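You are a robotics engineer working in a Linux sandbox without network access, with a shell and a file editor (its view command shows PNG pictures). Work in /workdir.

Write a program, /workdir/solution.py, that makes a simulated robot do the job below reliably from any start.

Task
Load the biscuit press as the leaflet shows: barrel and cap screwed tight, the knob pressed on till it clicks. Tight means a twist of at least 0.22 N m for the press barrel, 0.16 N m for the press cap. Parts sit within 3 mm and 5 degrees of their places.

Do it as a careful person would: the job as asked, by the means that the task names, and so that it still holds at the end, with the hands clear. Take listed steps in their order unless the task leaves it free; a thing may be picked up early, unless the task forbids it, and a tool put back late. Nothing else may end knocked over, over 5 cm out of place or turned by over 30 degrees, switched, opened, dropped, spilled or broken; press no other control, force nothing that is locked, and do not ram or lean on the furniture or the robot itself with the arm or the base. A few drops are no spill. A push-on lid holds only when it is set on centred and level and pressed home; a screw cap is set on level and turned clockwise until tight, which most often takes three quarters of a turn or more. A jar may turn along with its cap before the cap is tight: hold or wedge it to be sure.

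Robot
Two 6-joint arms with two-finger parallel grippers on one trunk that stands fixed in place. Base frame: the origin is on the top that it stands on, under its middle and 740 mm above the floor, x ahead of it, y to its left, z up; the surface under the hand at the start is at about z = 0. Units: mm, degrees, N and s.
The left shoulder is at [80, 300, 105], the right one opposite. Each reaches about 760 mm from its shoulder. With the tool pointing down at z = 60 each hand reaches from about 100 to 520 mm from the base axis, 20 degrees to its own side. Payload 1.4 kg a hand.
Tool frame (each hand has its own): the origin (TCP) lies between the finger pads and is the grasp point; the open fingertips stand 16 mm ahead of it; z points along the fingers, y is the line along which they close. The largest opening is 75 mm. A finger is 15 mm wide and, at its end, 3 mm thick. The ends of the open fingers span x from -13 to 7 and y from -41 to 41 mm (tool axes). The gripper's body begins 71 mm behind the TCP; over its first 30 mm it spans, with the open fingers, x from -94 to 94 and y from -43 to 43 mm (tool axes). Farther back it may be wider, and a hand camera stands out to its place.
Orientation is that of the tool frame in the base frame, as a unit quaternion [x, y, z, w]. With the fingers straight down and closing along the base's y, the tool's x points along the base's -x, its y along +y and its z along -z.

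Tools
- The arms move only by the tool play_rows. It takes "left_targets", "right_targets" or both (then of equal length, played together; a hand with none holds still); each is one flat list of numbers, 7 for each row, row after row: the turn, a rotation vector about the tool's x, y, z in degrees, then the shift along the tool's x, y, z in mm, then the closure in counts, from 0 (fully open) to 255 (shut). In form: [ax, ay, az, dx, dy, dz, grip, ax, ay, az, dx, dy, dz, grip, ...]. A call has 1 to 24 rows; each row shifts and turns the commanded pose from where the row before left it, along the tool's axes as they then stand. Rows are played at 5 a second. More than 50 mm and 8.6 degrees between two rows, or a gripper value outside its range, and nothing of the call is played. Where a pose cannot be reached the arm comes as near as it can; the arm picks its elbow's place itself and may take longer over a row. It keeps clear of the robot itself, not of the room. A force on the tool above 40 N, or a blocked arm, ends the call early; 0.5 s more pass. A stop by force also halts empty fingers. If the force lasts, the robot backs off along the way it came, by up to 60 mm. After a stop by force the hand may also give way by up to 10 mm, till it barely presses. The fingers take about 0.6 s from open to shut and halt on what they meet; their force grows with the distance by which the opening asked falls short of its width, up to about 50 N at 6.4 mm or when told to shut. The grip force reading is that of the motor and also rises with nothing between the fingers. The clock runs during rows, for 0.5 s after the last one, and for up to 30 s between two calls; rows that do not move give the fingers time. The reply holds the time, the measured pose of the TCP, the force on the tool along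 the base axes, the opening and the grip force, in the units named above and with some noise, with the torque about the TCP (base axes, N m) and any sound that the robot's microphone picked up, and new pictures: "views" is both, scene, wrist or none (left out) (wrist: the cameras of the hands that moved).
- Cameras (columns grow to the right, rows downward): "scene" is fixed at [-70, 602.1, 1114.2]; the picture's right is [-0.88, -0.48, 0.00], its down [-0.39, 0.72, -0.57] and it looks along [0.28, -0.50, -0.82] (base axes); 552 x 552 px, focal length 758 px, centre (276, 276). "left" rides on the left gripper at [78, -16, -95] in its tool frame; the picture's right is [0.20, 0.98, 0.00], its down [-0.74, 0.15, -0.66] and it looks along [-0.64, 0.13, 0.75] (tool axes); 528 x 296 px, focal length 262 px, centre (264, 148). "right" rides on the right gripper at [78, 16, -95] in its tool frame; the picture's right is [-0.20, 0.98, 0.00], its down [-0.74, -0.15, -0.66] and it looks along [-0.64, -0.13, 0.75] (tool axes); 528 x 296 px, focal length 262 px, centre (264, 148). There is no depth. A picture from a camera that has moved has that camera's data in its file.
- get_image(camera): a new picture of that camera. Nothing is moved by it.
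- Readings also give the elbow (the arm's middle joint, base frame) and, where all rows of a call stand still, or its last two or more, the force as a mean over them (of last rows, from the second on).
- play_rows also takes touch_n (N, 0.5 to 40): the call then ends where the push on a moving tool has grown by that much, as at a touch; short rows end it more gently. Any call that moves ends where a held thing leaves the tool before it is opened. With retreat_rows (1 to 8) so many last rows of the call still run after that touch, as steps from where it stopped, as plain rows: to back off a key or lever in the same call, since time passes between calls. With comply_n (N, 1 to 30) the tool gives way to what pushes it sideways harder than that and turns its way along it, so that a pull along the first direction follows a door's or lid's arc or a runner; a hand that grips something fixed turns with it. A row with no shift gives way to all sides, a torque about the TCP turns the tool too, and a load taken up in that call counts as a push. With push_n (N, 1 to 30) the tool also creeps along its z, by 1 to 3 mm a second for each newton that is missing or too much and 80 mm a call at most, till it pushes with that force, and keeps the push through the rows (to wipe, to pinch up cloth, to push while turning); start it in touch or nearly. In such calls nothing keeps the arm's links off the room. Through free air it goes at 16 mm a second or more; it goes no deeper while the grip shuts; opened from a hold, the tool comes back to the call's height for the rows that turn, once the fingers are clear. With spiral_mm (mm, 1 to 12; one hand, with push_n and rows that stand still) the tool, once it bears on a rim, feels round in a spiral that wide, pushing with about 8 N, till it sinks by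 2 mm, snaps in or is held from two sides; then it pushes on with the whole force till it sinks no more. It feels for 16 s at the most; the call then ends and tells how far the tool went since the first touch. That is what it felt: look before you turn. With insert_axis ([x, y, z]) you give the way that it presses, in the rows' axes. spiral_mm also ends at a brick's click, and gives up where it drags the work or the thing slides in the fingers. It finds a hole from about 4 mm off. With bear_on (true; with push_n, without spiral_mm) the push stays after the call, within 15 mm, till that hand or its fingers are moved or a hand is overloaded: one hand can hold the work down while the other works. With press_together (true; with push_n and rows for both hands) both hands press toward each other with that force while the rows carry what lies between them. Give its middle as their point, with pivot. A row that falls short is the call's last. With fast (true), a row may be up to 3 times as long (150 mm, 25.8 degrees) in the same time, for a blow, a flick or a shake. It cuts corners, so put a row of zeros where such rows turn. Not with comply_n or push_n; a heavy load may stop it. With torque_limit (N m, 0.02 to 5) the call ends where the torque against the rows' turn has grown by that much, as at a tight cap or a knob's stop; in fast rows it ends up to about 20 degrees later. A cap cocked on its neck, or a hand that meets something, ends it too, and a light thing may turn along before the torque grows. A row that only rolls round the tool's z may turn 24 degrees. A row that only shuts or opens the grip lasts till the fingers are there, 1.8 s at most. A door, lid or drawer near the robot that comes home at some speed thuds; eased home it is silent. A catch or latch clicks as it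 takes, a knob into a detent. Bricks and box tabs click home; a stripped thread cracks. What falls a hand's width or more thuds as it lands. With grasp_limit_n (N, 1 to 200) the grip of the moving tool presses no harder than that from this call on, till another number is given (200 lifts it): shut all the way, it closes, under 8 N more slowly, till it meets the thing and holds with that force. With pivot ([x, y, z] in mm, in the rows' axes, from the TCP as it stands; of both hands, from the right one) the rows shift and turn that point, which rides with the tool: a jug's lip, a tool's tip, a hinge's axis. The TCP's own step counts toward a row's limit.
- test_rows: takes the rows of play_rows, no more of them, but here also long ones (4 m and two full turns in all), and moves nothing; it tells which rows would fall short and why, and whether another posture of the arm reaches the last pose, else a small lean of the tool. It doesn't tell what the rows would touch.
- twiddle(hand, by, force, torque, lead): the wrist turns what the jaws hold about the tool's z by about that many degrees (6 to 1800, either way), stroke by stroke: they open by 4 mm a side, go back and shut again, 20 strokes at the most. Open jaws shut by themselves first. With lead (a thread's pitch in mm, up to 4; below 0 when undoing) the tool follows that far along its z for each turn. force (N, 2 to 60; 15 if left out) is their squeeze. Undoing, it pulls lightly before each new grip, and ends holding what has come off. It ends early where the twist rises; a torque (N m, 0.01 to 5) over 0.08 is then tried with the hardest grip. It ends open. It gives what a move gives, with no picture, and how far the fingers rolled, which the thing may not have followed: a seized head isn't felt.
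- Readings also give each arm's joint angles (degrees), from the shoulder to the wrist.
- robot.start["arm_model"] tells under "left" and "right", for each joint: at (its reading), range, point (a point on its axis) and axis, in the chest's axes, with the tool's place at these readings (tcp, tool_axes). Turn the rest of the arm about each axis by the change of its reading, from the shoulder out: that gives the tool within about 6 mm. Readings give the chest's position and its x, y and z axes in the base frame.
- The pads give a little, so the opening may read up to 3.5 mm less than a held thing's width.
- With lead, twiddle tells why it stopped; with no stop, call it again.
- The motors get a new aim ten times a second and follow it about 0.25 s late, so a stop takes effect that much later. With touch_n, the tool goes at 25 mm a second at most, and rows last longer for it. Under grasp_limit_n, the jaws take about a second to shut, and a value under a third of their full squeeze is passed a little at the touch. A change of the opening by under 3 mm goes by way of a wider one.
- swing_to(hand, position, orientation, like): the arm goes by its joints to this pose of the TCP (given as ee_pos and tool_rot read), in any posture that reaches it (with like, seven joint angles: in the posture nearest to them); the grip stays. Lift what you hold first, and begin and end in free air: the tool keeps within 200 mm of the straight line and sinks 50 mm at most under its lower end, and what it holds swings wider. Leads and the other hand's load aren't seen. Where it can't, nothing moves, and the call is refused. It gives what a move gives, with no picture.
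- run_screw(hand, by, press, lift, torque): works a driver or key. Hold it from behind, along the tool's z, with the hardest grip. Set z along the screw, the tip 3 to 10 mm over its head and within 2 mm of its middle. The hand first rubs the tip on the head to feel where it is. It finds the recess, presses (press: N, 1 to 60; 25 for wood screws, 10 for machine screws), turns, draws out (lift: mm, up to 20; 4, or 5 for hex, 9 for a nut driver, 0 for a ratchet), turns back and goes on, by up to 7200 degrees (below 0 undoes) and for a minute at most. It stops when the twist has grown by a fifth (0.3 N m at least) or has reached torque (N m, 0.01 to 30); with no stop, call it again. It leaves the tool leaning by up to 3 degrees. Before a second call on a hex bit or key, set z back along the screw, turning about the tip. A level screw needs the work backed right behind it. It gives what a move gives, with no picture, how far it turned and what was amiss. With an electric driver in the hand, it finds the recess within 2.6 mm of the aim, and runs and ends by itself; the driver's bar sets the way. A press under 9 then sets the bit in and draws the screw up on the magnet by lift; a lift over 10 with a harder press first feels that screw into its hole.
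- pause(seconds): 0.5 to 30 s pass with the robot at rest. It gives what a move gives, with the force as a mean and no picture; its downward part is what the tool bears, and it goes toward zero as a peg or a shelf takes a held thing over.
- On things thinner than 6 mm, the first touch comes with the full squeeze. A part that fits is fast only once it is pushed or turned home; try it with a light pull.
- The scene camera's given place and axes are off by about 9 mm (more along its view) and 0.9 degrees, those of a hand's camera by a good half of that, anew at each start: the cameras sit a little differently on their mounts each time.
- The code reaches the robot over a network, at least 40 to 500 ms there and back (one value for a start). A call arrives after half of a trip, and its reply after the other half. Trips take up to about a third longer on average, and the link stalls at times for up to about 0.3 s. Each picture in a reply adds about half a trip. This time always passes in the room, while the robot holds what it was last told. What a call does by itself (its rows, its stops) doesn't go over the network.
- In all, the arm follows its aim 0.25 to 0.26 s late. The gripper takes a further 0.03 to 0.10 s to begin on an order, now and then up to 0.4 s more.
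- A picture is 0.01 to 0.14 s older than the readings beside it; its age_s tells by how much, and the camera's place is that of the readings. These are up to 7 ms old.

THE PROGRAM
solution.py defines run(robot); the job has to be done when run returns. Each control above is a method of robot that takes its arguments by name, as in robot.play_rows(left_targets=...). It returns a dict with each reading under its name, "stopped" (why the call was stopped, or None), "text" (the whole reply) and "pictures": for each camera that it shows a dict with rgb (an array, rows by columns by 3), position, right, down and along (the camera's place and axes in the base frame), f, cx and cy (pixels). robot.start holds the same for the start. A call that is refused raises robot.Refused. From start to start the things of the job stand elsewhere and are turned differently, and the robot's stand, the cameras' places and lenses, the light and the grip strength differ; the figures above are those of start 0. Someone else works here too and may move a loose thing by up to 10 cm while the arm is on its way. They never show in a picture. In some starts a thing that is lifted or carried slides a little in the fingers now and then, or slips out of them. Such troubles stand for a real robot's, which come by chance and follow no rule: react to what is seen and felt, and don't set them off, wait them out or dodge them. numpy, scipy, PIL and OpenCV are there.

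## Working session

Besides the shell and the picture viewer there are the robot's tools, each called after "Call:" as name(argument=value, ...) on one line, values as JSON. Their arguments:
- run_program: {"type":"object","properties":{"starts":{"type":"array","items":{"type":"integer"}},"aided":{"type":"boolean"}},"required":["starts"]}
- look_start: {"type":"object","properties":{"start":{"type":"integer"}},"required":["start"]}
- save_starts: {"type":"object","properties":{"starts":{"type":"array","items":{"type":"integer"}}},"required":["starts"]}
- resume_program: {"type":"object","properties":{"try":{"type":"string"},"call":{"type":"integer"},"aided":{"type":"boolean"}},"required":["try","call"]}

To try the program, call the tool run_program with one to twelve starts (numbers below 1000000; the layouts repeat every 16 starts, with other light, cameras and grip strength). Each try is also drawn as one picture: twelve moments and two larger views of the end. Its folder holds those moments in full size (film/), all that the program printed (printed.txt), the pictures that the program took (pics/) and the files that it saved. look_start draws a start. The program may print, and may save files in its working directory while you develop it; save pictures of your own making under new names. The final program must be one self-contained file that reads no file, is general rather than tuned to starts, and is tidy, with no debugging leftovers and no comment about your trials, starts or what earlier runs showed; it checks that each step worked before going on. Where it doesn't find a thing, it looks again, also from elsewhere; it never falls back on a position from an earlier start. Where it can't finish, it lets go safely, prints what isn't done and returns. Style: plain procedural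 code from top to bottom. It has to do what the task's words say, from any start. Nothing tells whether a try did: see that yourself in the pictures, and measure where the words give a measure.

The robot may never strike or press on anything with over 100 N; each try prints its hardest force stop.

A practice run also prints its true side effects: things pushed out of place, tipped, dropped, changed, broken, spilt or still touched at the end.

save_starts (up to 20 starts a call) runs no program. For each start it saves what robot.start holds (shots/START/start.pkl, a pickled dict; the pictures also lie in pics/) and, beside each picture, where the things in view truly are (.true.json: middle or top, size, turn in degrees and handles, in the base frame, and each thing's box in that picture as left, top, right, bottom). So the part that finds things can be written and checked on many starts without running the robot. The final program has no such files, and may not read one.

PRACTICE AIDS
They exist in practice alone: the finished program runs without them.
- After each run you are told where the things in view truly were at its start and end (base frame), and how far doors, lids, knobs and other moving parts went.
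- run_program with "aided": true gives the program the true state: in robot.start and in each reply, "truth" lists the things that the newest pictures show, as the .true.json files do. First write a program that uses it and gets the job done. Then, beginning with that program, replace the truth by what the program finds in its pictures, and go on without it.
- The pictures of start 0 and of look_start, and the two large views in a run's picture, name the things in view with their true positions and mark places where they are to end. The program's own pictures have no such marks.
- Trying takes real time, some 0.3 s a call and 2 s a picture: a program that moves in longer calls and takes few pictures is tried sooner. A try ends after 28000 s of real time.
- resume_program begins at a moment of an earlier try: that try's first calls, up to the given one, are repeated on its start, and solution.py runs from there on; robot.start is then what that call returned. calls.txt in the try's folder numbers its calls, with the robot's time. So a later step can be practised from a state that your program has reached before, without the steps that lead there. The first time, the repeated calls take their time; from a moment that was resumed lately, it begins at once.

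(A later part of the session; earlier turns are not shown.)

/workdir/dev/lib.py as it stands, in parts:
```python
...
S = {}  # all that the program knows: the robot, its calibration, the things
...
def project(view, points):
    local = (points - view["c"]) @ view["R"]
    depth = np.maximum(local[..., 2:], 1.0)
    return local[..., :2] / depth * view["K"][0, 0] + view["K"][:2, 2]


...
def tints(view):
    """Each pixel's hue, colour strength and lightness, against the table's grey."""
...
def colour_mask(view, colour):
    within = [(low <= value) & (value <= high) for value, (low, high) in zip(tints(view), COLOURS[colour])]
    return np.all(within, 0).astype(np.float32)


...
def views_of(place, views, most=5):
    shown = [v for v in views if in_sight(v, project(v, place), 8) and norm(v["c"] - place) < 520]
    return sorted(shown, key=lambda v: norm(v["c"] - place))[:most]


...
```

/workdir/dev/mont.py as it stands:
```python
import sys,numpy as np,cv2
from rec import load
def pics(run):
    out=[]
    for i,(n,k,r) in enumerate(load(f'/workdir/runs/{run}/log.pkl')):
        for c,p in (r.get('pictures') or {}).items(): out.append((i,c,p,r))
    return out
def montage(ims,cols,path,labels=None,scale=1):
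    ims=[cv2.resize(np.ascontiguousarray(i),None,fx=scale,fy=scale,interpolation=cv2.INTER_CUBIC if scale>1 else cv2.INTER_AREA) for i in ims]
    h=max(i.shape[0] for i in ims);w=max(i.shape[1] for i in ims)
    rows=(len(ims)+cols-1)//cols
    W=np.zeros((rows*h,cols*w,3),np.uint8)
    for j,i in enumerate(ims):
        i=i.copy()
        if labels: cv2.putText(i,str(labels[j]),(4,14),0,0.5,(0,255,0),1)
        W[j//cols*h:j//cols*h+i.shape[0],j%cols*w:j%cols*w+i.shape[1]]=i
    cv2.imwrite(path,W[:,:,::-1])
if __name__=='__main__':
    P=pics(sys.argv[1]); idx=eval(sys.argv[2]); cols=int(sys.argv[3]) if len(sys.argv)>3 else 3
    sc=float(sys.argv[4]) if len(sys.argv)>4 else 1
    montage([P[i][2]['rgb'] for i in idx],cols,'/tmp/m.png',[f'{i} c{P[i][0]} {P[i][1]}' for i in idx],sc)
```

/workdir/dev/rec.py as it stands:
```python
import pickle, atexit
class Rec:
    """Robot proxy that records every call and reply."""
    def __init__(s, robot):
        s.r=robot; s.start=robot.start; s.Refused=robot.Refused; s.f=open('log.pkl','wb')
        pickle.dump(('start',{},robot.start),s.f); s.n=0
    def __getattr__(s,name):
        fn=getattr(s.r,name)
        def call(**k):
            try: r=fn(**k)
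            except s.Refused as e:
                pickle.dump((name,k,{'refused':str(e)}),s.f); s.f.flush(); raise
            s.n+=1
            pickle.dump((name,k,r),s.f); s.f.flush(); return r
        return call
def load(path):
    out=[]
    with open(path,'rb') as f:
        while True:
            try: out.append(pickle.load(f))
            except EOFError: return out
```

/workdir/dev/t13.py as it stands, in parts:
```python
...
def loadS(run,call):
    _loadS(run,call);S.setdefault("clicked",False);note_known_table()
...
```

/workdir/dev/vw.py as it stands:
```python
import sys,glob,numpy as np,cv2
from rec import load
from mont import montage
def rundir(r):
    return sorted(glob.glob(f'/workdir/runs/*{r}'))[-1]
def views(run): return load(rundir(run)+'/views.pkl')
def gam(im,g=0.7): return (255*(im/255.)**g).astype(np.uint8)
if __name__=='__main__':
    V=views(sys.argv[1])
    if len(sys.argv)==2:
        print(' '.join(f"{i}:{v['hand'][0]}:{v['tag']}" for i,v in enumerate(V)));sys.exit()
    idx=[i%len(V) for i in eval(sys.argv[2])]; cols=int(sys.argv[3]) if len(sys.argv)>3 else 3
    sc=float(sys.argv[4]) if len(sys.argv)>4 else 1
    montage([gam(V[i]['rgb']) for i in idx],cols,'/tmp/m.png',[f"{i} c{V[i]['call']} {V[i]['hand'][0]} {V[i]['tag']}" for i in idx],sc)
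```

```bash
cd /workdir/dev; cat > t28.py <<'E'
from t13 import *
from vw import views,gam
from mont import montage
ims=[]
for run,call,ids,at in (('042_start72',None,(64,65,66),(363,76,33)),('042_start82',None,(57,58,75),(220,327,21)),('042_start71',None,None,(484,170,21))):
    import glob
    call=sorted(int(f.split('_')[-1][:-4]) for f in glob.glob(rundir(run)+'/S_*.pkl'))[3]
    loadS(run,call);V=views(run);at=np.array(at,float)
    vs=[V[i] for i in ids] if ids else views_of(at,V[:16],3)
    print(run,S['grey'],len(vs))
    for v in vs:
        h,s,l=tints(v);c=project(v,at);x,y=c.astype(int)
        box=np.s_[max(y-8,0):y+8,max(x-8,0):x+8]
        print('  ',v['hand'],c,np.percentile(h[box],[10,50,90]),np.percentile(s[box],[10,50,90]).round(2).tolist(),np.percentile(l[box],[10,50,90]).round(2).tolist(),S['grey'][v['hand']].round(2).tolist(),v['rgb'][y,x])
        im=v['rgb'].copy();m=im.copy();m[colour_mask(v,'cream')>0]=(255,0,255)
        ims+=[cv2.getRectSubPix(a,(240,200),(float(c[0]),float(c[1]))) for a in (im,m)]
montage(ims,6,'/tmp/m.png',['']*len(ims),1)
E
OMP_NUM_THREADS=1 python3 t28.py
```

```text
042_start72 {'left': array([4.4, 4.4, 4.4], dtype=float32), 'right': array([4.5, 4.4, 4.4], dtype=float32)} 3
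   left [263.8 147.6] [70.8 72.  72.8] [0.43, 0.46, 0.5] [0.49, 0.56, 0.62] [4.320000171661377, 4.269999980926514, 4.300000190734863] [162 132  85]
   left [265.7 152. ] [76.2 76.8 77.4] [0.34, 0.37, 0.4] [0.78, 0.83, 0.87] [4.389999866485596, 4.340000152587891, 4.369999885559082] [210 181 125]
   left [265.1 150.3] [76.1 76.6 77.3] [0.35, 0.38, 0.4] [0.78, 0.82, 0.86] [4.389999866485596, 4.340000152587891, 4.369999885559082] [211 182 125]
042_start82 {'left': array([4.2, 4.2, 4.3], dtype=float32), 'right': array([4.4, 4.4, 4.4], dtype=float32)} 3
   left [270.2 146.9] [68.6 69.8 70.6] [0.42, 0.47, 0.52] [0.51, 0.61, 0.77] [3.950000047683716, 3.9600000381469727, 4.059999942779541] [118 101  69]
   left [261.8 145.9] [60.  65.8 67. ] [0.53, 0.57, 0.65] [0.02, 0.29, 0.56] [4.0, 4.010000228881836, 4.099999904632568] [96 79 50]
   left [251.1 164.3] [68.2 69.6 70.5] [0.49, 0.52, 0.57] [0.23, 0.32, 0.38] [3.9700000286102295, 3.990000009536743, 4.079999923706055] [89 73 48]
042_start71 {'left': array([4.5, 4.4, 4.4], dtype=float32), 'right': array([4.4, 4.3, 4.3], dtype=float32)} 3
   left [350.3 102.7] [59.8 75.4 87.5] [0.12, 0.38, 0.41] [-1.04, 0.53, 0.92] [4.480000019073486, 4.420000076293945, 4.409999847412109] [213 177 114]
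   left [149.8  38.4] [57.  65.8 75. ] [0.05, 0.44, 0.47] [-1.18, -0.59, 0.42] [4.570000171661377, 4.5, 4.489999771118164] [26 22 18]
   left [197.7 103. ] [28.2 66.8 94.3] [0.01, 0.19, 0.45] [-0.8, -0.38, 0.51] [4.579999923706055, 4.510000228881836, 4.510000228881836] [34 30 29]
```

View /tmp/m.png

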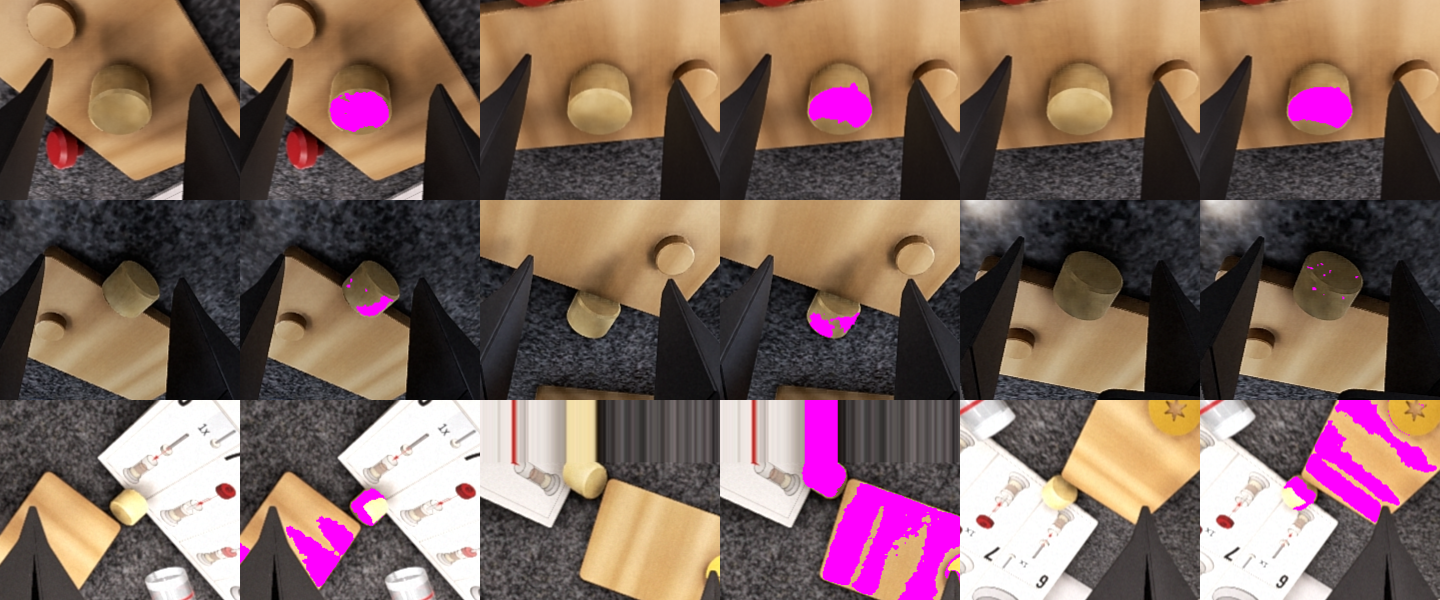

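```bash
cd /workdir; wc -l src/*.py; ls runs | tail -15
```

```text
  184 src/10_arm.py
  101 src/20_move.py
  114 src/25_edges.py
  279 src/30_table.py
  214 src/40_shapes.py
  203 src/50_room.py
  221 src/55_find.py
   40 src/60_survey.py
  136 src/65_plan.py
  169 src/70_look.py
  222 src/75_handle.py
   96 src/80_screw.py
  145 src/90_run.py
 2124 total
039_start70
040_start70
041_start70
042_start71
042_start72
042_start73
042_start74
042_start75
042_start76
042_start77
042_start78
042_start79
042_start80
042_start82
042_start84
```

```bash
cd /workdir; cat src/55_find.py src/60_survey.py
```

```text
# ------------------------------------------------------ finding the things

# Colours against the table's grey, as ranges of hue (degrees), strength and lightness.
COLOURS = {
    "red": ((-35, 10), (0.16, 9), (-9, 9)),
    "brown": ((12, 48), (0.2, 9), (-9, 0.5)),
    "wood": ((50, 95), (0.15, 9), (-9, 9)),
    "cream": ((71, 95), (0.15, 0.65), (0, 9)),
    "gold": ((66, 92), (0.62, 9), (-9, 9)),
    "pale": ((-180, 180), (0, 0.15), (0.3, 9)),
}
COLOUR_OF = {"disc": "gold", "cap": "red", "knob": "red", "cocoa roll": "brown", "plain roll": "cream",
             "ring": "pale", "barrel": "pale", "plunger": "pale"}
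# The tilts, in degrees from upright, at which each part can come to rest.
RESTS = {"disc": (0,), "cap": (0, 25, 90, 180), "knob": (0, 60, 90, 180), "cocoa roll": (0, 90),
         "plain roll": (0, 90), "ring": (0, 180), "barrel": (0, 90, 180), "plunger": (0, 99)}
ROLLS = ("plain roll", "cocoa roll")
TILES = (PLAN % 48 == 24).all(2)


def tints(view):
    """Each pixel's hue, colour strength and lightness, against the table's grey."""
    if "tints" not in view:
        logs = np.log(cv2.GaussianBlur(view["rgb"].astype(np.float32), (0, 0), 1.2) + 10)
        table = speckle_mask(view)[1] > 0
        if table.sum() > 3000:
            S["grey"][view["hand"]] = np.median(logs[table], 0)
        logs -= S["grey"].get(view["hand"], np.log(80.0))
        warm, yellow = logs[:, :, 0] - logs[:, :, 1], logs[:, :, 1] - logs[:, :, 2]
        light = cv2.erode(logs.mean(2), np.ones((3, 3), np.uint8))
        view["tints"] = np.degrees(np.arctan2(yellow, warm)), np.hypot(warm, yellow), light
    return view["tints"]


def colour_mask(view, colour):
    within = [(low <= value) & (value <= high) for value, (low, high) in zip(tints(view), COLOURS[colour])]
    return np.all(within, 0).astype(np.float32)


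def colour_plan(views, colour, heights):
    """For each cell of the plan, the share of the views that see a colour there at the given height."""
    points = np.dstack([PLAN, heights + 0 * PLAN[:, :, 0]])
    total, weight = 0.0, 0.15
    for view in views:
        pixels = project(view, points)
        near = np.clip((620 - np.linalg.norm(points - view["c"], axis=2)) / 250, 0, 1) * in_sight(view, pixels)
        total, weight = total + near * sample(colour_mask(view, colour), pixels), weight + near
    return (total / weight).astype(np.float32)


def ground(places):
    """The height of the table, a board or the disc's stand under these places."""
    places = np.asarray(places)[..., :2]
    heights = np.zeros(places.shape[:-1])
    for base in (S["things"][name] for name in BASES if name in S["things"]):
        points = np.concatenate([places, np.full_like(places[..., :1], middle(base)[2])], -1)
        heights = np.where(thing_distance(base, points) < 0, base["at"][2] + HEIGHT[base["name"]], heights)
    return heights


def best_rectangle(plan, size, yaws, far_side=True):
    """The place and yaw at which a rectangle of this size stands out most from its border."""
    x, y = np.mgrid[-60:61, -60:61] * CELL
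    best = (-1.0, None, None)
    for yaw in yaws:
        c, s, _ = level(yaw)
        along, beside = x * c + y * s, y * c - x * s
        out = np.maximum(np.abs(along) - size[0] / 2, np.abs(beside) - size[1] / 2)
        border = (out > 0) & (out < 20) & (far_side | (along < 0))
        score = cv2.filter2D(plan, -1, (out <= 0) / (out <= 0).sum() - border / border.sum(),
                             borderType=cv2.BORDER_CONSTANT)
        _, top, _, (j, i) = cv2.minMaxLoc(score)
        if top > best[0]:
            best = (top, PLAN[i, j], yaw)
    return best[1:]


def find_boards(views):
    plan = colour_plan(views, "wood", HEIGHT[BOARDS[0]])
    for name in BOARDS:
        place, yaw = best_rectangle(plan, SLABS[name], range(-90, 90, 5))
        boards = [search_thing(new_thing(name, [*place, 0], rot([0, 0, yaw + turn])), views, [], level_shifts(12, 3))
                  for turn in (-3, 0, 3)]
        board = fit_thing(max(boards, key=lambda t: t["fit"]), views, [], [10, 10, 0.01, 0.01, 0.01, 4])
        if board["fit"] > 0.25:
            S["things"][name] = board
            plan[thing_distance(board, np.dstack([PLAN, 0 * plan])) < 12] = 0


def find_leaflet(views):
    length, width, thickness = SLABS["leaflet"]
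    place, yaw = best_rectangle(colour_plan(views, "pale", 0.0), (40, width), range(-20, 21, 2), far_side=False)
    R = rot([0, 0, yaw]) @ rot([0, -60, 0])
    leaflet = new_thing("leaflet", np.r_[place, 0] - 20 * level(yaw) + R @ [length / 2, 0, -thickness], R)
    leaflet = search_thing(leaflet, views, [], level_shifts(24, 3))
    leaflet = fit_thing(leaflet, views, [], [10, 10, 0.01, 0.01, 0.01, 3])
    if leaflet["fit"] > 0.25:
        S["things"]["leaflet"] = leaflet


def resting(name, place, tilt=0.0, heading=0.0):
    """A part with its middle over a place, tilted and let down onto the table or board."""
    part = new_thing(name, np.zeros(3), rot([0, 0, heading]) @ rot([0, tilt, 0]))
    part = shifted(part, np.r_[place[:2], 0] - middle(part))
    points = corner_points(part)
    under = ground(points) if 0 < tilt < 45 else ground(middle(part))
    return shifted(part, UP * (under - points[:, 2]).max())


def stances(name, place):
    """The ways in which a part can rest at a place, the upright one first."""
    headings = range(0, 180 if name in ROLLS else 360, 15 if HEIGHT[name] > 50 else 30)
    parts = [resting(name, place, tilt, heading) for tilt in RESTS[name] for heading in (headings if tilt % 180 else [0])]
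    return parts + [shifted(parts[0], HEIGHT["stand"] * UP)] * (name == "disc" and "stand" not in S["things"])


def views_of(place, views, most=5):
    shown = [v for v in views if in_sight(v, project(v, place), 8) and norm(v["c"] - place) < 520]
    return sorted(shown, key=lambda v: norm(v["c"] - place))[:most]


def open_cells(name):
    """The plan's cells where a part could stand."""
    points = np.dstack([PLAN, ground(PLAN) + 10])
    free = robot_distance(points) > 10
    for other in standing(name, *BASES):
        free &= thing_distance(other, points) > 8
    if "leaflet" in S["things"]:
        local = (points - S["things"]["leaflet"]["at"]) @ S["things"]["leaflet"]["R"]
        free &= (local[:, :, 2] > HEIGHT["leaflet"] + 8) | (np.abs(local[:, :, 1]) > 300)
    return free


def likely_places(name, views, most):
    """Places where the views show a patch of a part's colour."""
    heights = ground(PLAN) + min(HEIGHT[name] / 2, 22)
    plan = colour_plan(views, COLOUR_OF[name], heights) * open_cells(name)
    wide = cv2.morphologyEx((cv2.blur(plan, (5, 5)) > 0.5).astype(np.uint8), cv2.MORPH_OPEN, np.ones((41, 9), np.uint8))
    plan = cv2.GaussianBlur(plan * (1 - cv2.dilate(wide, np.ones((7, 7), np.uint8))), (0, 0), RADIUS[name] / 2 / CELL)
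    peaks = np.argwhere((plan == cv2.dilate(plan, np.ones((9, 9), np.uint8))) & (plan > 0.12))
    return [np.r_[PLAN[i, j], heights[i, j]] for i, j in sorted(peaks, key=lambda ij: -plan[tuple(ij)])[:most]]


def colour_overlap(part, views):
    """How well a part's shape covers the patch of its colour in the views, from 0 to 1."""
    rims = [part["at"] + circle(r, z, 24) @ part["R"].T for r, z in SECTIONS[part["name"]]]
    both, either = 0.0, 1.0
    for view in views:
        shape = np.zeros(view["rgb"].shape[:2], np.uint8)
        for a, b in zip(rims, rims[1:]):
            paint_hull(shape, view, np.r_[a, b])
        reach = int(1500 / norm(view["c"] - middle(part)))
        near = (cv2.dilate(shape, np.ones((2 * reach + 1,) * 2, np.uint8)) > 0) & ~finger_mask(view)
        coloured = colour_mask(view, COLOUR_OF[part["name"]])[near] > 0
        both, either = both + (coloured & (shape[near] > 0)).sum(), either + (coloured | (shape[near] > 0)).sum()
    return both / either


def redness_at(barrel, height, views):
    """How much redder the views are round the barrel at a height than just over and under it."""
    contrasts = [0.0]
    for view in views:
        hue, strength, _ = tints(view)
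        rims = [barrel["at"] + circle(RADIUS["barrel"], height + step, 36) @ barrel["R"].T for step in (0, -6, 6)]
        pixels = project(view, np.array(rims))
        on, under, over = sample(strength * np.cos(np.radians(hue)), pixels)
        contrasts += list((on - np.maximum(under, over))[in_sight(view, pixels).all(0)])
    return np.mean(np.maximum(contrasts, 0))


def fit_resting(part, views):
    """A part fitted closely to the views' edges, in the ways in which it can move as it rests."""
    tilt = angle(axis_of(part), UP)
    heading, leaning = rot([0, 0, bearing_of(axis_of(part))]), 10 < tilt < 45
    spread = [8, 8, 4 if leaning else 0.3, 0.2, 6 if leaning else 0.2, 15 if 10 < tilt < 170 else 0.1]
    return fit_thing(part, views, standing(part["name"]), spread, heading)


def fit_anyhow(part, views, reach, rise):
    """A part fitted at any tilt near its own, within a reach of its place and up to a rise over it."""
    others, axis, (a, b) = standing(part["name"]), axis_of(part), across(axis_of(part))
    axes = [axis] + [axis + x * a + y * b for x, y, _ in np.r_[circle(0.25, 0, 8), circle(0.5, 0, 12)]]
    shifts = np.concatenate([level_shifts(reach, 3) + z * UP for z in np.arange(0, rise, 2.5)])
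    part = best_first([search_thing(with_axis(part, axis), views, others, shifts) for axis in axes])[0]
    return fit_thing(part, views, others, [3, 3, 3, 5, 5, 5], widths=(3, 2, 2, 1.5, 1.2))


def judged(part, views):
    """A fitted part, with its fit judged by its colour too."""
    name, share = part["name"], 1.0
    if COLOUR_OF[name] == "red":
        share = 0.2 + colour_overlap(part, views)
    elif name == "barrel":
        line = np.mean(RED_LINE)
        share = 1.0 if redness_at(part, line, views) >= redness_at(part, HEIGHT[name] - line, views) else 0.6
    elif name != "ring":
        share = min(1.0, 0.3 + colour_overlap(part, views))
    return dict(part, fit=part["fit"] * share)


def best_fits(guesses, views, reach, most=6):
    """The best of these guesses, each searched within a reach and then fitted closely."""
    shifts = level_shifts(reach, 3)
    parts = [search_thing(part, views_of(middle(part), views, 4), standing(part["name"]), shifts) for part in guesses]
    parts = [(part, views_of(middle(part), views)) for part in best_first(parts)[:most]]
    return best_first([judged(fit_resting(part, near), near) for part, near in parts])


def best_first(parts):
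    return sorted(parts, key=lambda part: -part["fit"])


def find_part(name, views):
    """Search the whole table for a part."""
    colourless = COLOUR_OF[name] == "pale"
    guesses = [part for place in likely_places(name, views, 5 if colourless else 3) for part in stances(name, place)]
    if colourless:
        guesses += [resting(name, place) for place in PLAN[open_cells(name) & TILES]]
    return best_fits(guesses, views, 36 if colourless else 15, 8)


# -------------------------------------------------------------- the survey

# Joint angles, alike for both arms, from which the hand cameras look down on the whole table.
SURVEY = np.array([(25, -18, 103, 76, 92, 58), (27, -24, 119, 57, 54, 102), (-9, -31, 119, 72, 55, 105),
                   (-13, 2, 90, 82, 61, 111), (-33, -21, 110, 79, 72, 59), (-2, -27, 114, 81, 117, -111),
                   (40, -12, 104, 77, 128, -106), (75, -25, 113, 80, 124, -101)], float)
PARKED = np.array([-15.0, -32.0, 98.0, 74.0, 90.0, 0.0])


def rise_from_start():
    """Both hands go straight up, clear of whatever stands between the fingers, and shut."""
    rows = {}
    for hand in HANDS:
        x, y, z = tool(hand)[0]
        poses = [([x, y, max(z, 140)], facing(0, 3)), ([x - 5, y, 180], facing(0, 13)), ([x - 20, y, 225], facing(0, 28))]
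        rows[hand] = rows_through(hand, [aim_for(hand, np.array(p), R) for p, R in poses], 25.0)
    play(rows)
    S["grip"] = dict.fromkeys(HANDS, counts(0))
    play({hand: still(hand) for hand in HANDS})


def survey_views():
    """Pictures of the whole table, from the hands that are free."""
    hands, views = [hand for hand in HANDS if not S["held"][hand]], []
    for hand in HANDS if "map" in S else ():
        park(hand)
    S["grip"].update(dict.fromkeys(hands, counts(0)))
    for k in range(len(SURVEY)):
        goals = {hand: SURVEY[k if hand == "left" else -1 - k] for hand in hands}
        if "map" in S:
            for hand in hands:
                try_travel(hand, goals[hand])
        else:
            play({hand: joint_rows(hand, [goals[hand]]) for hand in hands})
        views += [look(hand) for hand in hands]
    if "map" not in S:
        play({hand: joint_rows(hand, [PARKED]) for hand in hands})
    return views
```

```bash
cd /workdir; cat src/70_look.py src/90_run.py
```

```text
# ------------------------------------------------------------- close looks

FOUND = 0.3  # the fit at which a part is taken as found
STILL_THERE = 0.15  # the fit at which it is taken to be where it was


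@cache
def gazes():
    """Ways to look at a place: the tool's axes, where the place is in the camera's frame, and a cost."""
    turns = [(facing(bearing, lean, bank), abs(bank) / 30) for bearing in range(0, 360, 15)
             for lean in (-15, 0, 15, 30, 45) for bank in (0, -30, 30)]
    spots = [(far * unit([aside, -0.15 * bool(aside), 1]), far / 60 + 2 * abs(aside))
             for far in (180, 230, 290, 350) for aside in (0, -0.45, 0.45)]
    return [np.array(column) for column in zip(*((R, spot, a + b) for R, a in turns for spot, b in spots))]


def viewpoints(hand, place, name, earlier, others):
    """Joint readings from which a hand's camera sees a place well, and what each costs."""
    (R, spot, cost), (mount_c, mount_R) = gazes(), mount(hand, S["error"][hand])
    gaze = (R @ mount_R @ spot[:, :, None])[:, :, 0]
    q = joints_for(hand, place - gaze - R @ mount_c, R)
    fit = joint_room(q) > 8
    q, cost, gaze = q[fit], cost[fit], gaze[fit] / np.linalg.norm(gaze[fit], axis=1, keepdims=True)
    cost = cost + ((np.degrees(np.arccos(-gaze[:, 2])) - 45) / 20) ** 2
    cost += np.linalg.norm(q - read_joints(hand), axis=1) / 100 + S["chance"].uniform(0, 1, len(q))
    for view in earlier:
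        cost += 7 * (gaze @ unit(place - view["c"])) ** 2
    line = place - gaze[:, None] * np.arange(25, 180, 10)[:, None]
    for thing in standing(name, *BASES):
        cost += np.clip(20 - thing_distance(thing, line).min(1), 0, 20) / 4
    if others and len(q):
        points, radii = arm_balls(OTHER[hand], others[0][None], body_balls(OTHER[hand], 40))
        apart = (cdist(line[:, 3:].reshape(-1, 3), points[0]) - radii).reshape(len(line), -1).min(1)
        cost += np.clip(25 - apart, 0, 25) / 5
    options = []
    for batch in np.split(np.argsort(cost), range(40, len(q), 40)):
        if len(batch) and len(options) < 6:
            gaps = clearance(hand, q[batch], hand_balls(hand, 75), standing(), others)
            options += [{"cost": cost[k], "hand": hand, "q": q[k]} for k in batch[gaps > 25]]
    return options


def go_to_look(place, name, hands, earlier, then=()):
    """Take a camera close to a place, to another side of it than the earlier views; its hand, if one gets there.

    If the other hand is at work, it keeps room to go on through the joint readings in then.
    """
    options = []
    for k, hand in enumerate(hands):
        others = [read_joints(OTHER[hand]), *then] if S["held"][OTHER[hand]] else []
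        options += [dict(option, cost=option["cost"] + 3 * k) for option in viewpoints(hand, place, name, earlier, others)]
    for option in sorted(options, key=by_cost)[:6]:
        hand = option["hand"]
        if not S["held"][OTHER[hand]]:
            park(OTHER[hand])
        S["grip"][hand] = counts(75)
        if try_travel(hand, option["q"], [(OTHER[hand], q) for q in then], 2):
            return hand
    return None


def look_around(place, name):
    """Two close pictures of a place from different sides."""
    hands = sorted((hand for hand in HANDS if not S["held"][hand]), key=lambda hand: norm(place - foot(hand)))
    views = []
    for _ in range(2):
        chosen = go_to_look(place, name, hands, views)
        if chosen:
            views.append(look(chosen))
            hands.sort(key=lambda hand: hand != chosen)
    return views


def park(hand):
    if norm(read_joints(hand) - PARKED) > 10:
        travel(hand, PARKED)


def recognise(name, place, views):
    """A part as close views show it near a place: resting as usual or, if that fits badly, leaning on something."""
    parts = best_fits(stances(name, place), views, 18)
    if 0.05 < parts[0]["fit"] < FOUND + 0.1:
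        leaning = best_first([judged(fit_anyhow(part, views, 12, 20), views) for part in parts[:3]])[0]
        if leaning["fit"] > max(parts[0]["fit"], FOUND) + 0.08:
            return leaning
    return parts[0]


def locate(name):
    """Look closely at a part where it was last seen; if it is not there, search nearby and then everywhere."""
    places, seen = [middle(S["things"][name])] if name in S["things"] else [], []
    for search in ("known place", "nearby", "whole table", "whole table"):
        if search == "whole table":
            seen = seen + survey_views()
        if search != "known place" and seen:
            places = distinct(find_part(name, seen))
        for place in places[:3]:
            views = look_around(place, name)
            part = recognise(name, place, views)
            if part["fit"] > FOUND:
                S["things"][name] = part
                note_known_table()
                return part
            seen += views
    raise Trouble("the %s is nowhere to be seen" % name)


def distinct(parts):
    places = []
    for part in parts:
        if part["fit"] > STILL_THERE and all(norm(middle(part) - place) > 30 for place in places):
            places.append(middle(part))
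    return places


def see_again(part, views):
    """A resting part fitted to new views of its place."""
    near, wide = (fit_resting(search_thing(part, views, standing(part["name"]), shifts), views)
                  for shifts in (level_shifts(3, 1), level_shifts(16, 1.5)))
    part = wide if wide["fit"] > max(near["fit"] + 0.06, FOUND) else near
    if part["fit"] < STILL_THERE:
        raise Trouble("the %s is not where it was" % part["name"])
    return part


def see_held(hand, views):
    """Measure how the held part lies between the fingers, where it may have slid or turned."""
    p, R = tool(hand)
    held, others = S["held"][hand], standing()
    guesses = [search_thing(placed(held, p, R @ rot([0, turn, 0])), views, others,
                            level_shifts(9, 1.5)[:, [0, 2, 1]] @ R.T) for turn in range(-24, 25, 4)]
    spread = [3, 0.4, 3, 0.5, 6, 0.5]
    same, slid = (fit_thing(part, views, others, spread, R, (3, 2, 2, 1.5, 1.2))
                  for part in (placed(held, p, R), max(guesses, key=lambda part: part["fit"])))
    part = slid if slid["fit"] > same["fit"] + 0.04 else same
    S["held"][hand] = in_frame(part, p, R)
    for view in views:
        view["held"] = [part]


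def see_press(views):
    """Measure anew where the press stands, and the plunger in it."""
    ring = S["things"]["ring"] = see_again(S["things"]["ring"], views)
    if "plunger" in S["press"] and "cap" not in S["press"]:
        plunger = fit_thing(placed(S["press"]["plunger"], ring["at"], ring["R"]), views, standing("plunger"),
                            [1, 1, 0.5, 0.5, 0.5, 0.1], widths=(3, 2, 1.5, 1.2))
        S["press"]["plunger"] = in_frame(plunger, ring["at"], ring["R"])


def gold_astray(view):
    """How much of the disc's colour shows in the ring's mouth where a disc that lies flat would not show."""
    mouth, flat = np.zeros((2, *view["rgb"].shape[:2]), np.uint8)
    paint_hull(mouth, view, S["things"]["ring"]["at"] + circle(RADIUS["disc"] + 3, HEIGHT["ring"], 36))
    paint_hull(flat, view, seat("disc", 2)["at"] + circle(RADIUS["disc"], HEIGHT["disc"], 36))
    shown = (mouth > 0) & ~finger_mask(view)
    return colour_mask(view, "gold")[shown & (flat == 0)].sum() / (flat[shown].sum() + 100)


def seated_error(name, height, views):
    """How far a part at the press is from this height and from upright, as a share of what is allowed."""
    expected = new_thing(name, [*S["things"]["ring"]["at"][:2], height])
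    others = standing(name)
    part = search_thing(expected, views, others, np.arange(-8, 8.1)[:, None] * UP)
    part = fit_thing(part, views, others, [1.5, 1.5, 3, 2, 2, 0.1], widths=(3, 2, 1.5, 1.2))
    if name == "disc" and (part["fit"] < FOUND or max(map(gold_astray, views)) > 0.17) or part["fit"] < STILL_THERE:
        return np.inf
    return max(abs(part["at"][2] - height) / 2.5, angle(axis_of(part), UP) / 4)


# ------------------------------------------------------------ the whole job

TRIES = 10


def find_parts(views):
    """Note where the views show the parts that are loose and in no hand."""
    for name in COLOUR_OF:
        if not holder(name) and not is_at_press(name):
            parts = find_part(name, views)
            if parts and parts[0]["fit"] > 0.25:
                S["things"][name] = parts[0]


def survey():
    """Calibrate the arms on a first look over the table, and find all things."""
    rise_from_start()
    views = survey_views()
    calibrate(views)
    find_boards(views)
    find_leaflet(views)
    find_parts(views)
    disc = S["things"].get("disc")
    if disc and disc["at"][2] > ground(disc["at"]) + 6:
        S["things"]["stand"] = new_thing("stand", [*disc["at"][:2], ground(disc["at"])])
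    note_known_table()


def holder(name):
    return next((hand for hand, part in S["held"].items() if part and part["name"] == name), None)


def put_in_place(name):
    """Bring a part to its place, by way of the table if it has to be grasped anew."""
    stage = 1 if name in TIGHT else 2
    for _ in range(4):
        hand, part = holder(name), None
        if hand is None and is_at_press(name):
            if is_seated(name, stage):
                return
            part = find_at_press(name)
        if part and name == "disc" and angle(axis_of(part), UP) > 8:
            press_in(part)
            continue
        if hand is None:
            move_plan = next_move(part or locate(name))
            hand, goal = move_plan["hand"], move_plan["goal"]
            take(move_plan)
        else:
            goal = goal_for_held(hand)
        if goal.get("in_press"):
            insert(hand, name)
            if is_seated(name, stage, [look(camera) for camera in HANDS]):
                return
        else:
            set_down(hand, goal)
            if name == "ring" and angle(axis_of(locate(name)), UP) < 5:
                return
    raise Trouble("the %s does not get to its place" % name)


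def table_goal(hand):
    """The best way to set the held part down on the table."""
    held = S["held"][hand]
    goals = table_goals(held["name"], [0], 4) + [dict(goal, cost=10) for goal in table_goals(held["name"], [90], 3)]
    return min(goals, key=lambda goal: pose_costs(hand, held, goal).min())


def goal_for_held(hand):
    """Where a part goes that is still in the hand after a mishap: to its place if it can, else to the table."""
    held = S["held"][hand]
    name = held["name"]
    if name != "ring" and held.get("tries", 0) < 3 and pose_costs(hand, held, seat(name, 1)).min() < np.inf:
        return seat(name, 1)
    return table_goal(hand)


def back_off():
    """After a mishap, take the hands out of touch with everything."""
    for hand in HANDS:
        p, R = tool(hand)
        if S["held"][hand] is None and S["grip"][hand] == 255 and opening(hand) > 3:
            move(hand, p, R)
            set_jaws(hand, min(opening(hand) + 20, 75))
        if clearance(hand, read_joints(hand), body_balls(hand), standing())[0] < 15:
            way = UP if S["held"][hand] else -R[:, 2]
            for far in (45, 25, 10):
                if joint_room(joints_for(hand, p + far * way, R)) > 0:
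                    move(hand, p + far * way, R, 10)
                    break


def recover(name, trouble):
    """After a mishap, get the hands free and look again at what may have moved."""
    back_off()
    for hand in HANDS:
        park(hand)
    if isinstance(trouble, Bump):
        find_parts(survey_views())
    if name != "ring":
        locate("ring")


def keep_trying(step, name):
    S["barred"], mishap = {hand: [] for hand in HANDS}, None
    for _ in range(TRIES):
        try:
            if mishap:
                recover(name, mishap)
            return step(name)
        except Trouble as trouble:
            print("Trying again, for", trouble)
            mishap = trouble
    raise Trouble("the %s could not be fitted" % name)


def clear_hand(hand):
    """Set down what the hand holds and take it out of the way."""
    for _ in range(3):
        try:
            back_off()
            if S["held"][hand]:
                set_down(hand, table_goal(hand))
            return park(hand)
        except Trouble as trouble:
            print("The %s hand is not clear yet, for %s" % (hand, trouble))


def run(robot):
    begin(robot)
    done = []
    try:
        survey()
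        for name in ORDER:
            keep_trying(put_in_place, name)
            if name in TIGHT:
                keep_trying(tighten, name)
            done.append(name)
        print("The press is loaded.")
    except Trouble as trouble:
        print("Given up, for %s. Not done: %s." % (trouble, ", ".join(ORDER[len(done):])))
    for hand in HANDS:
        clear_hand(hand)
```

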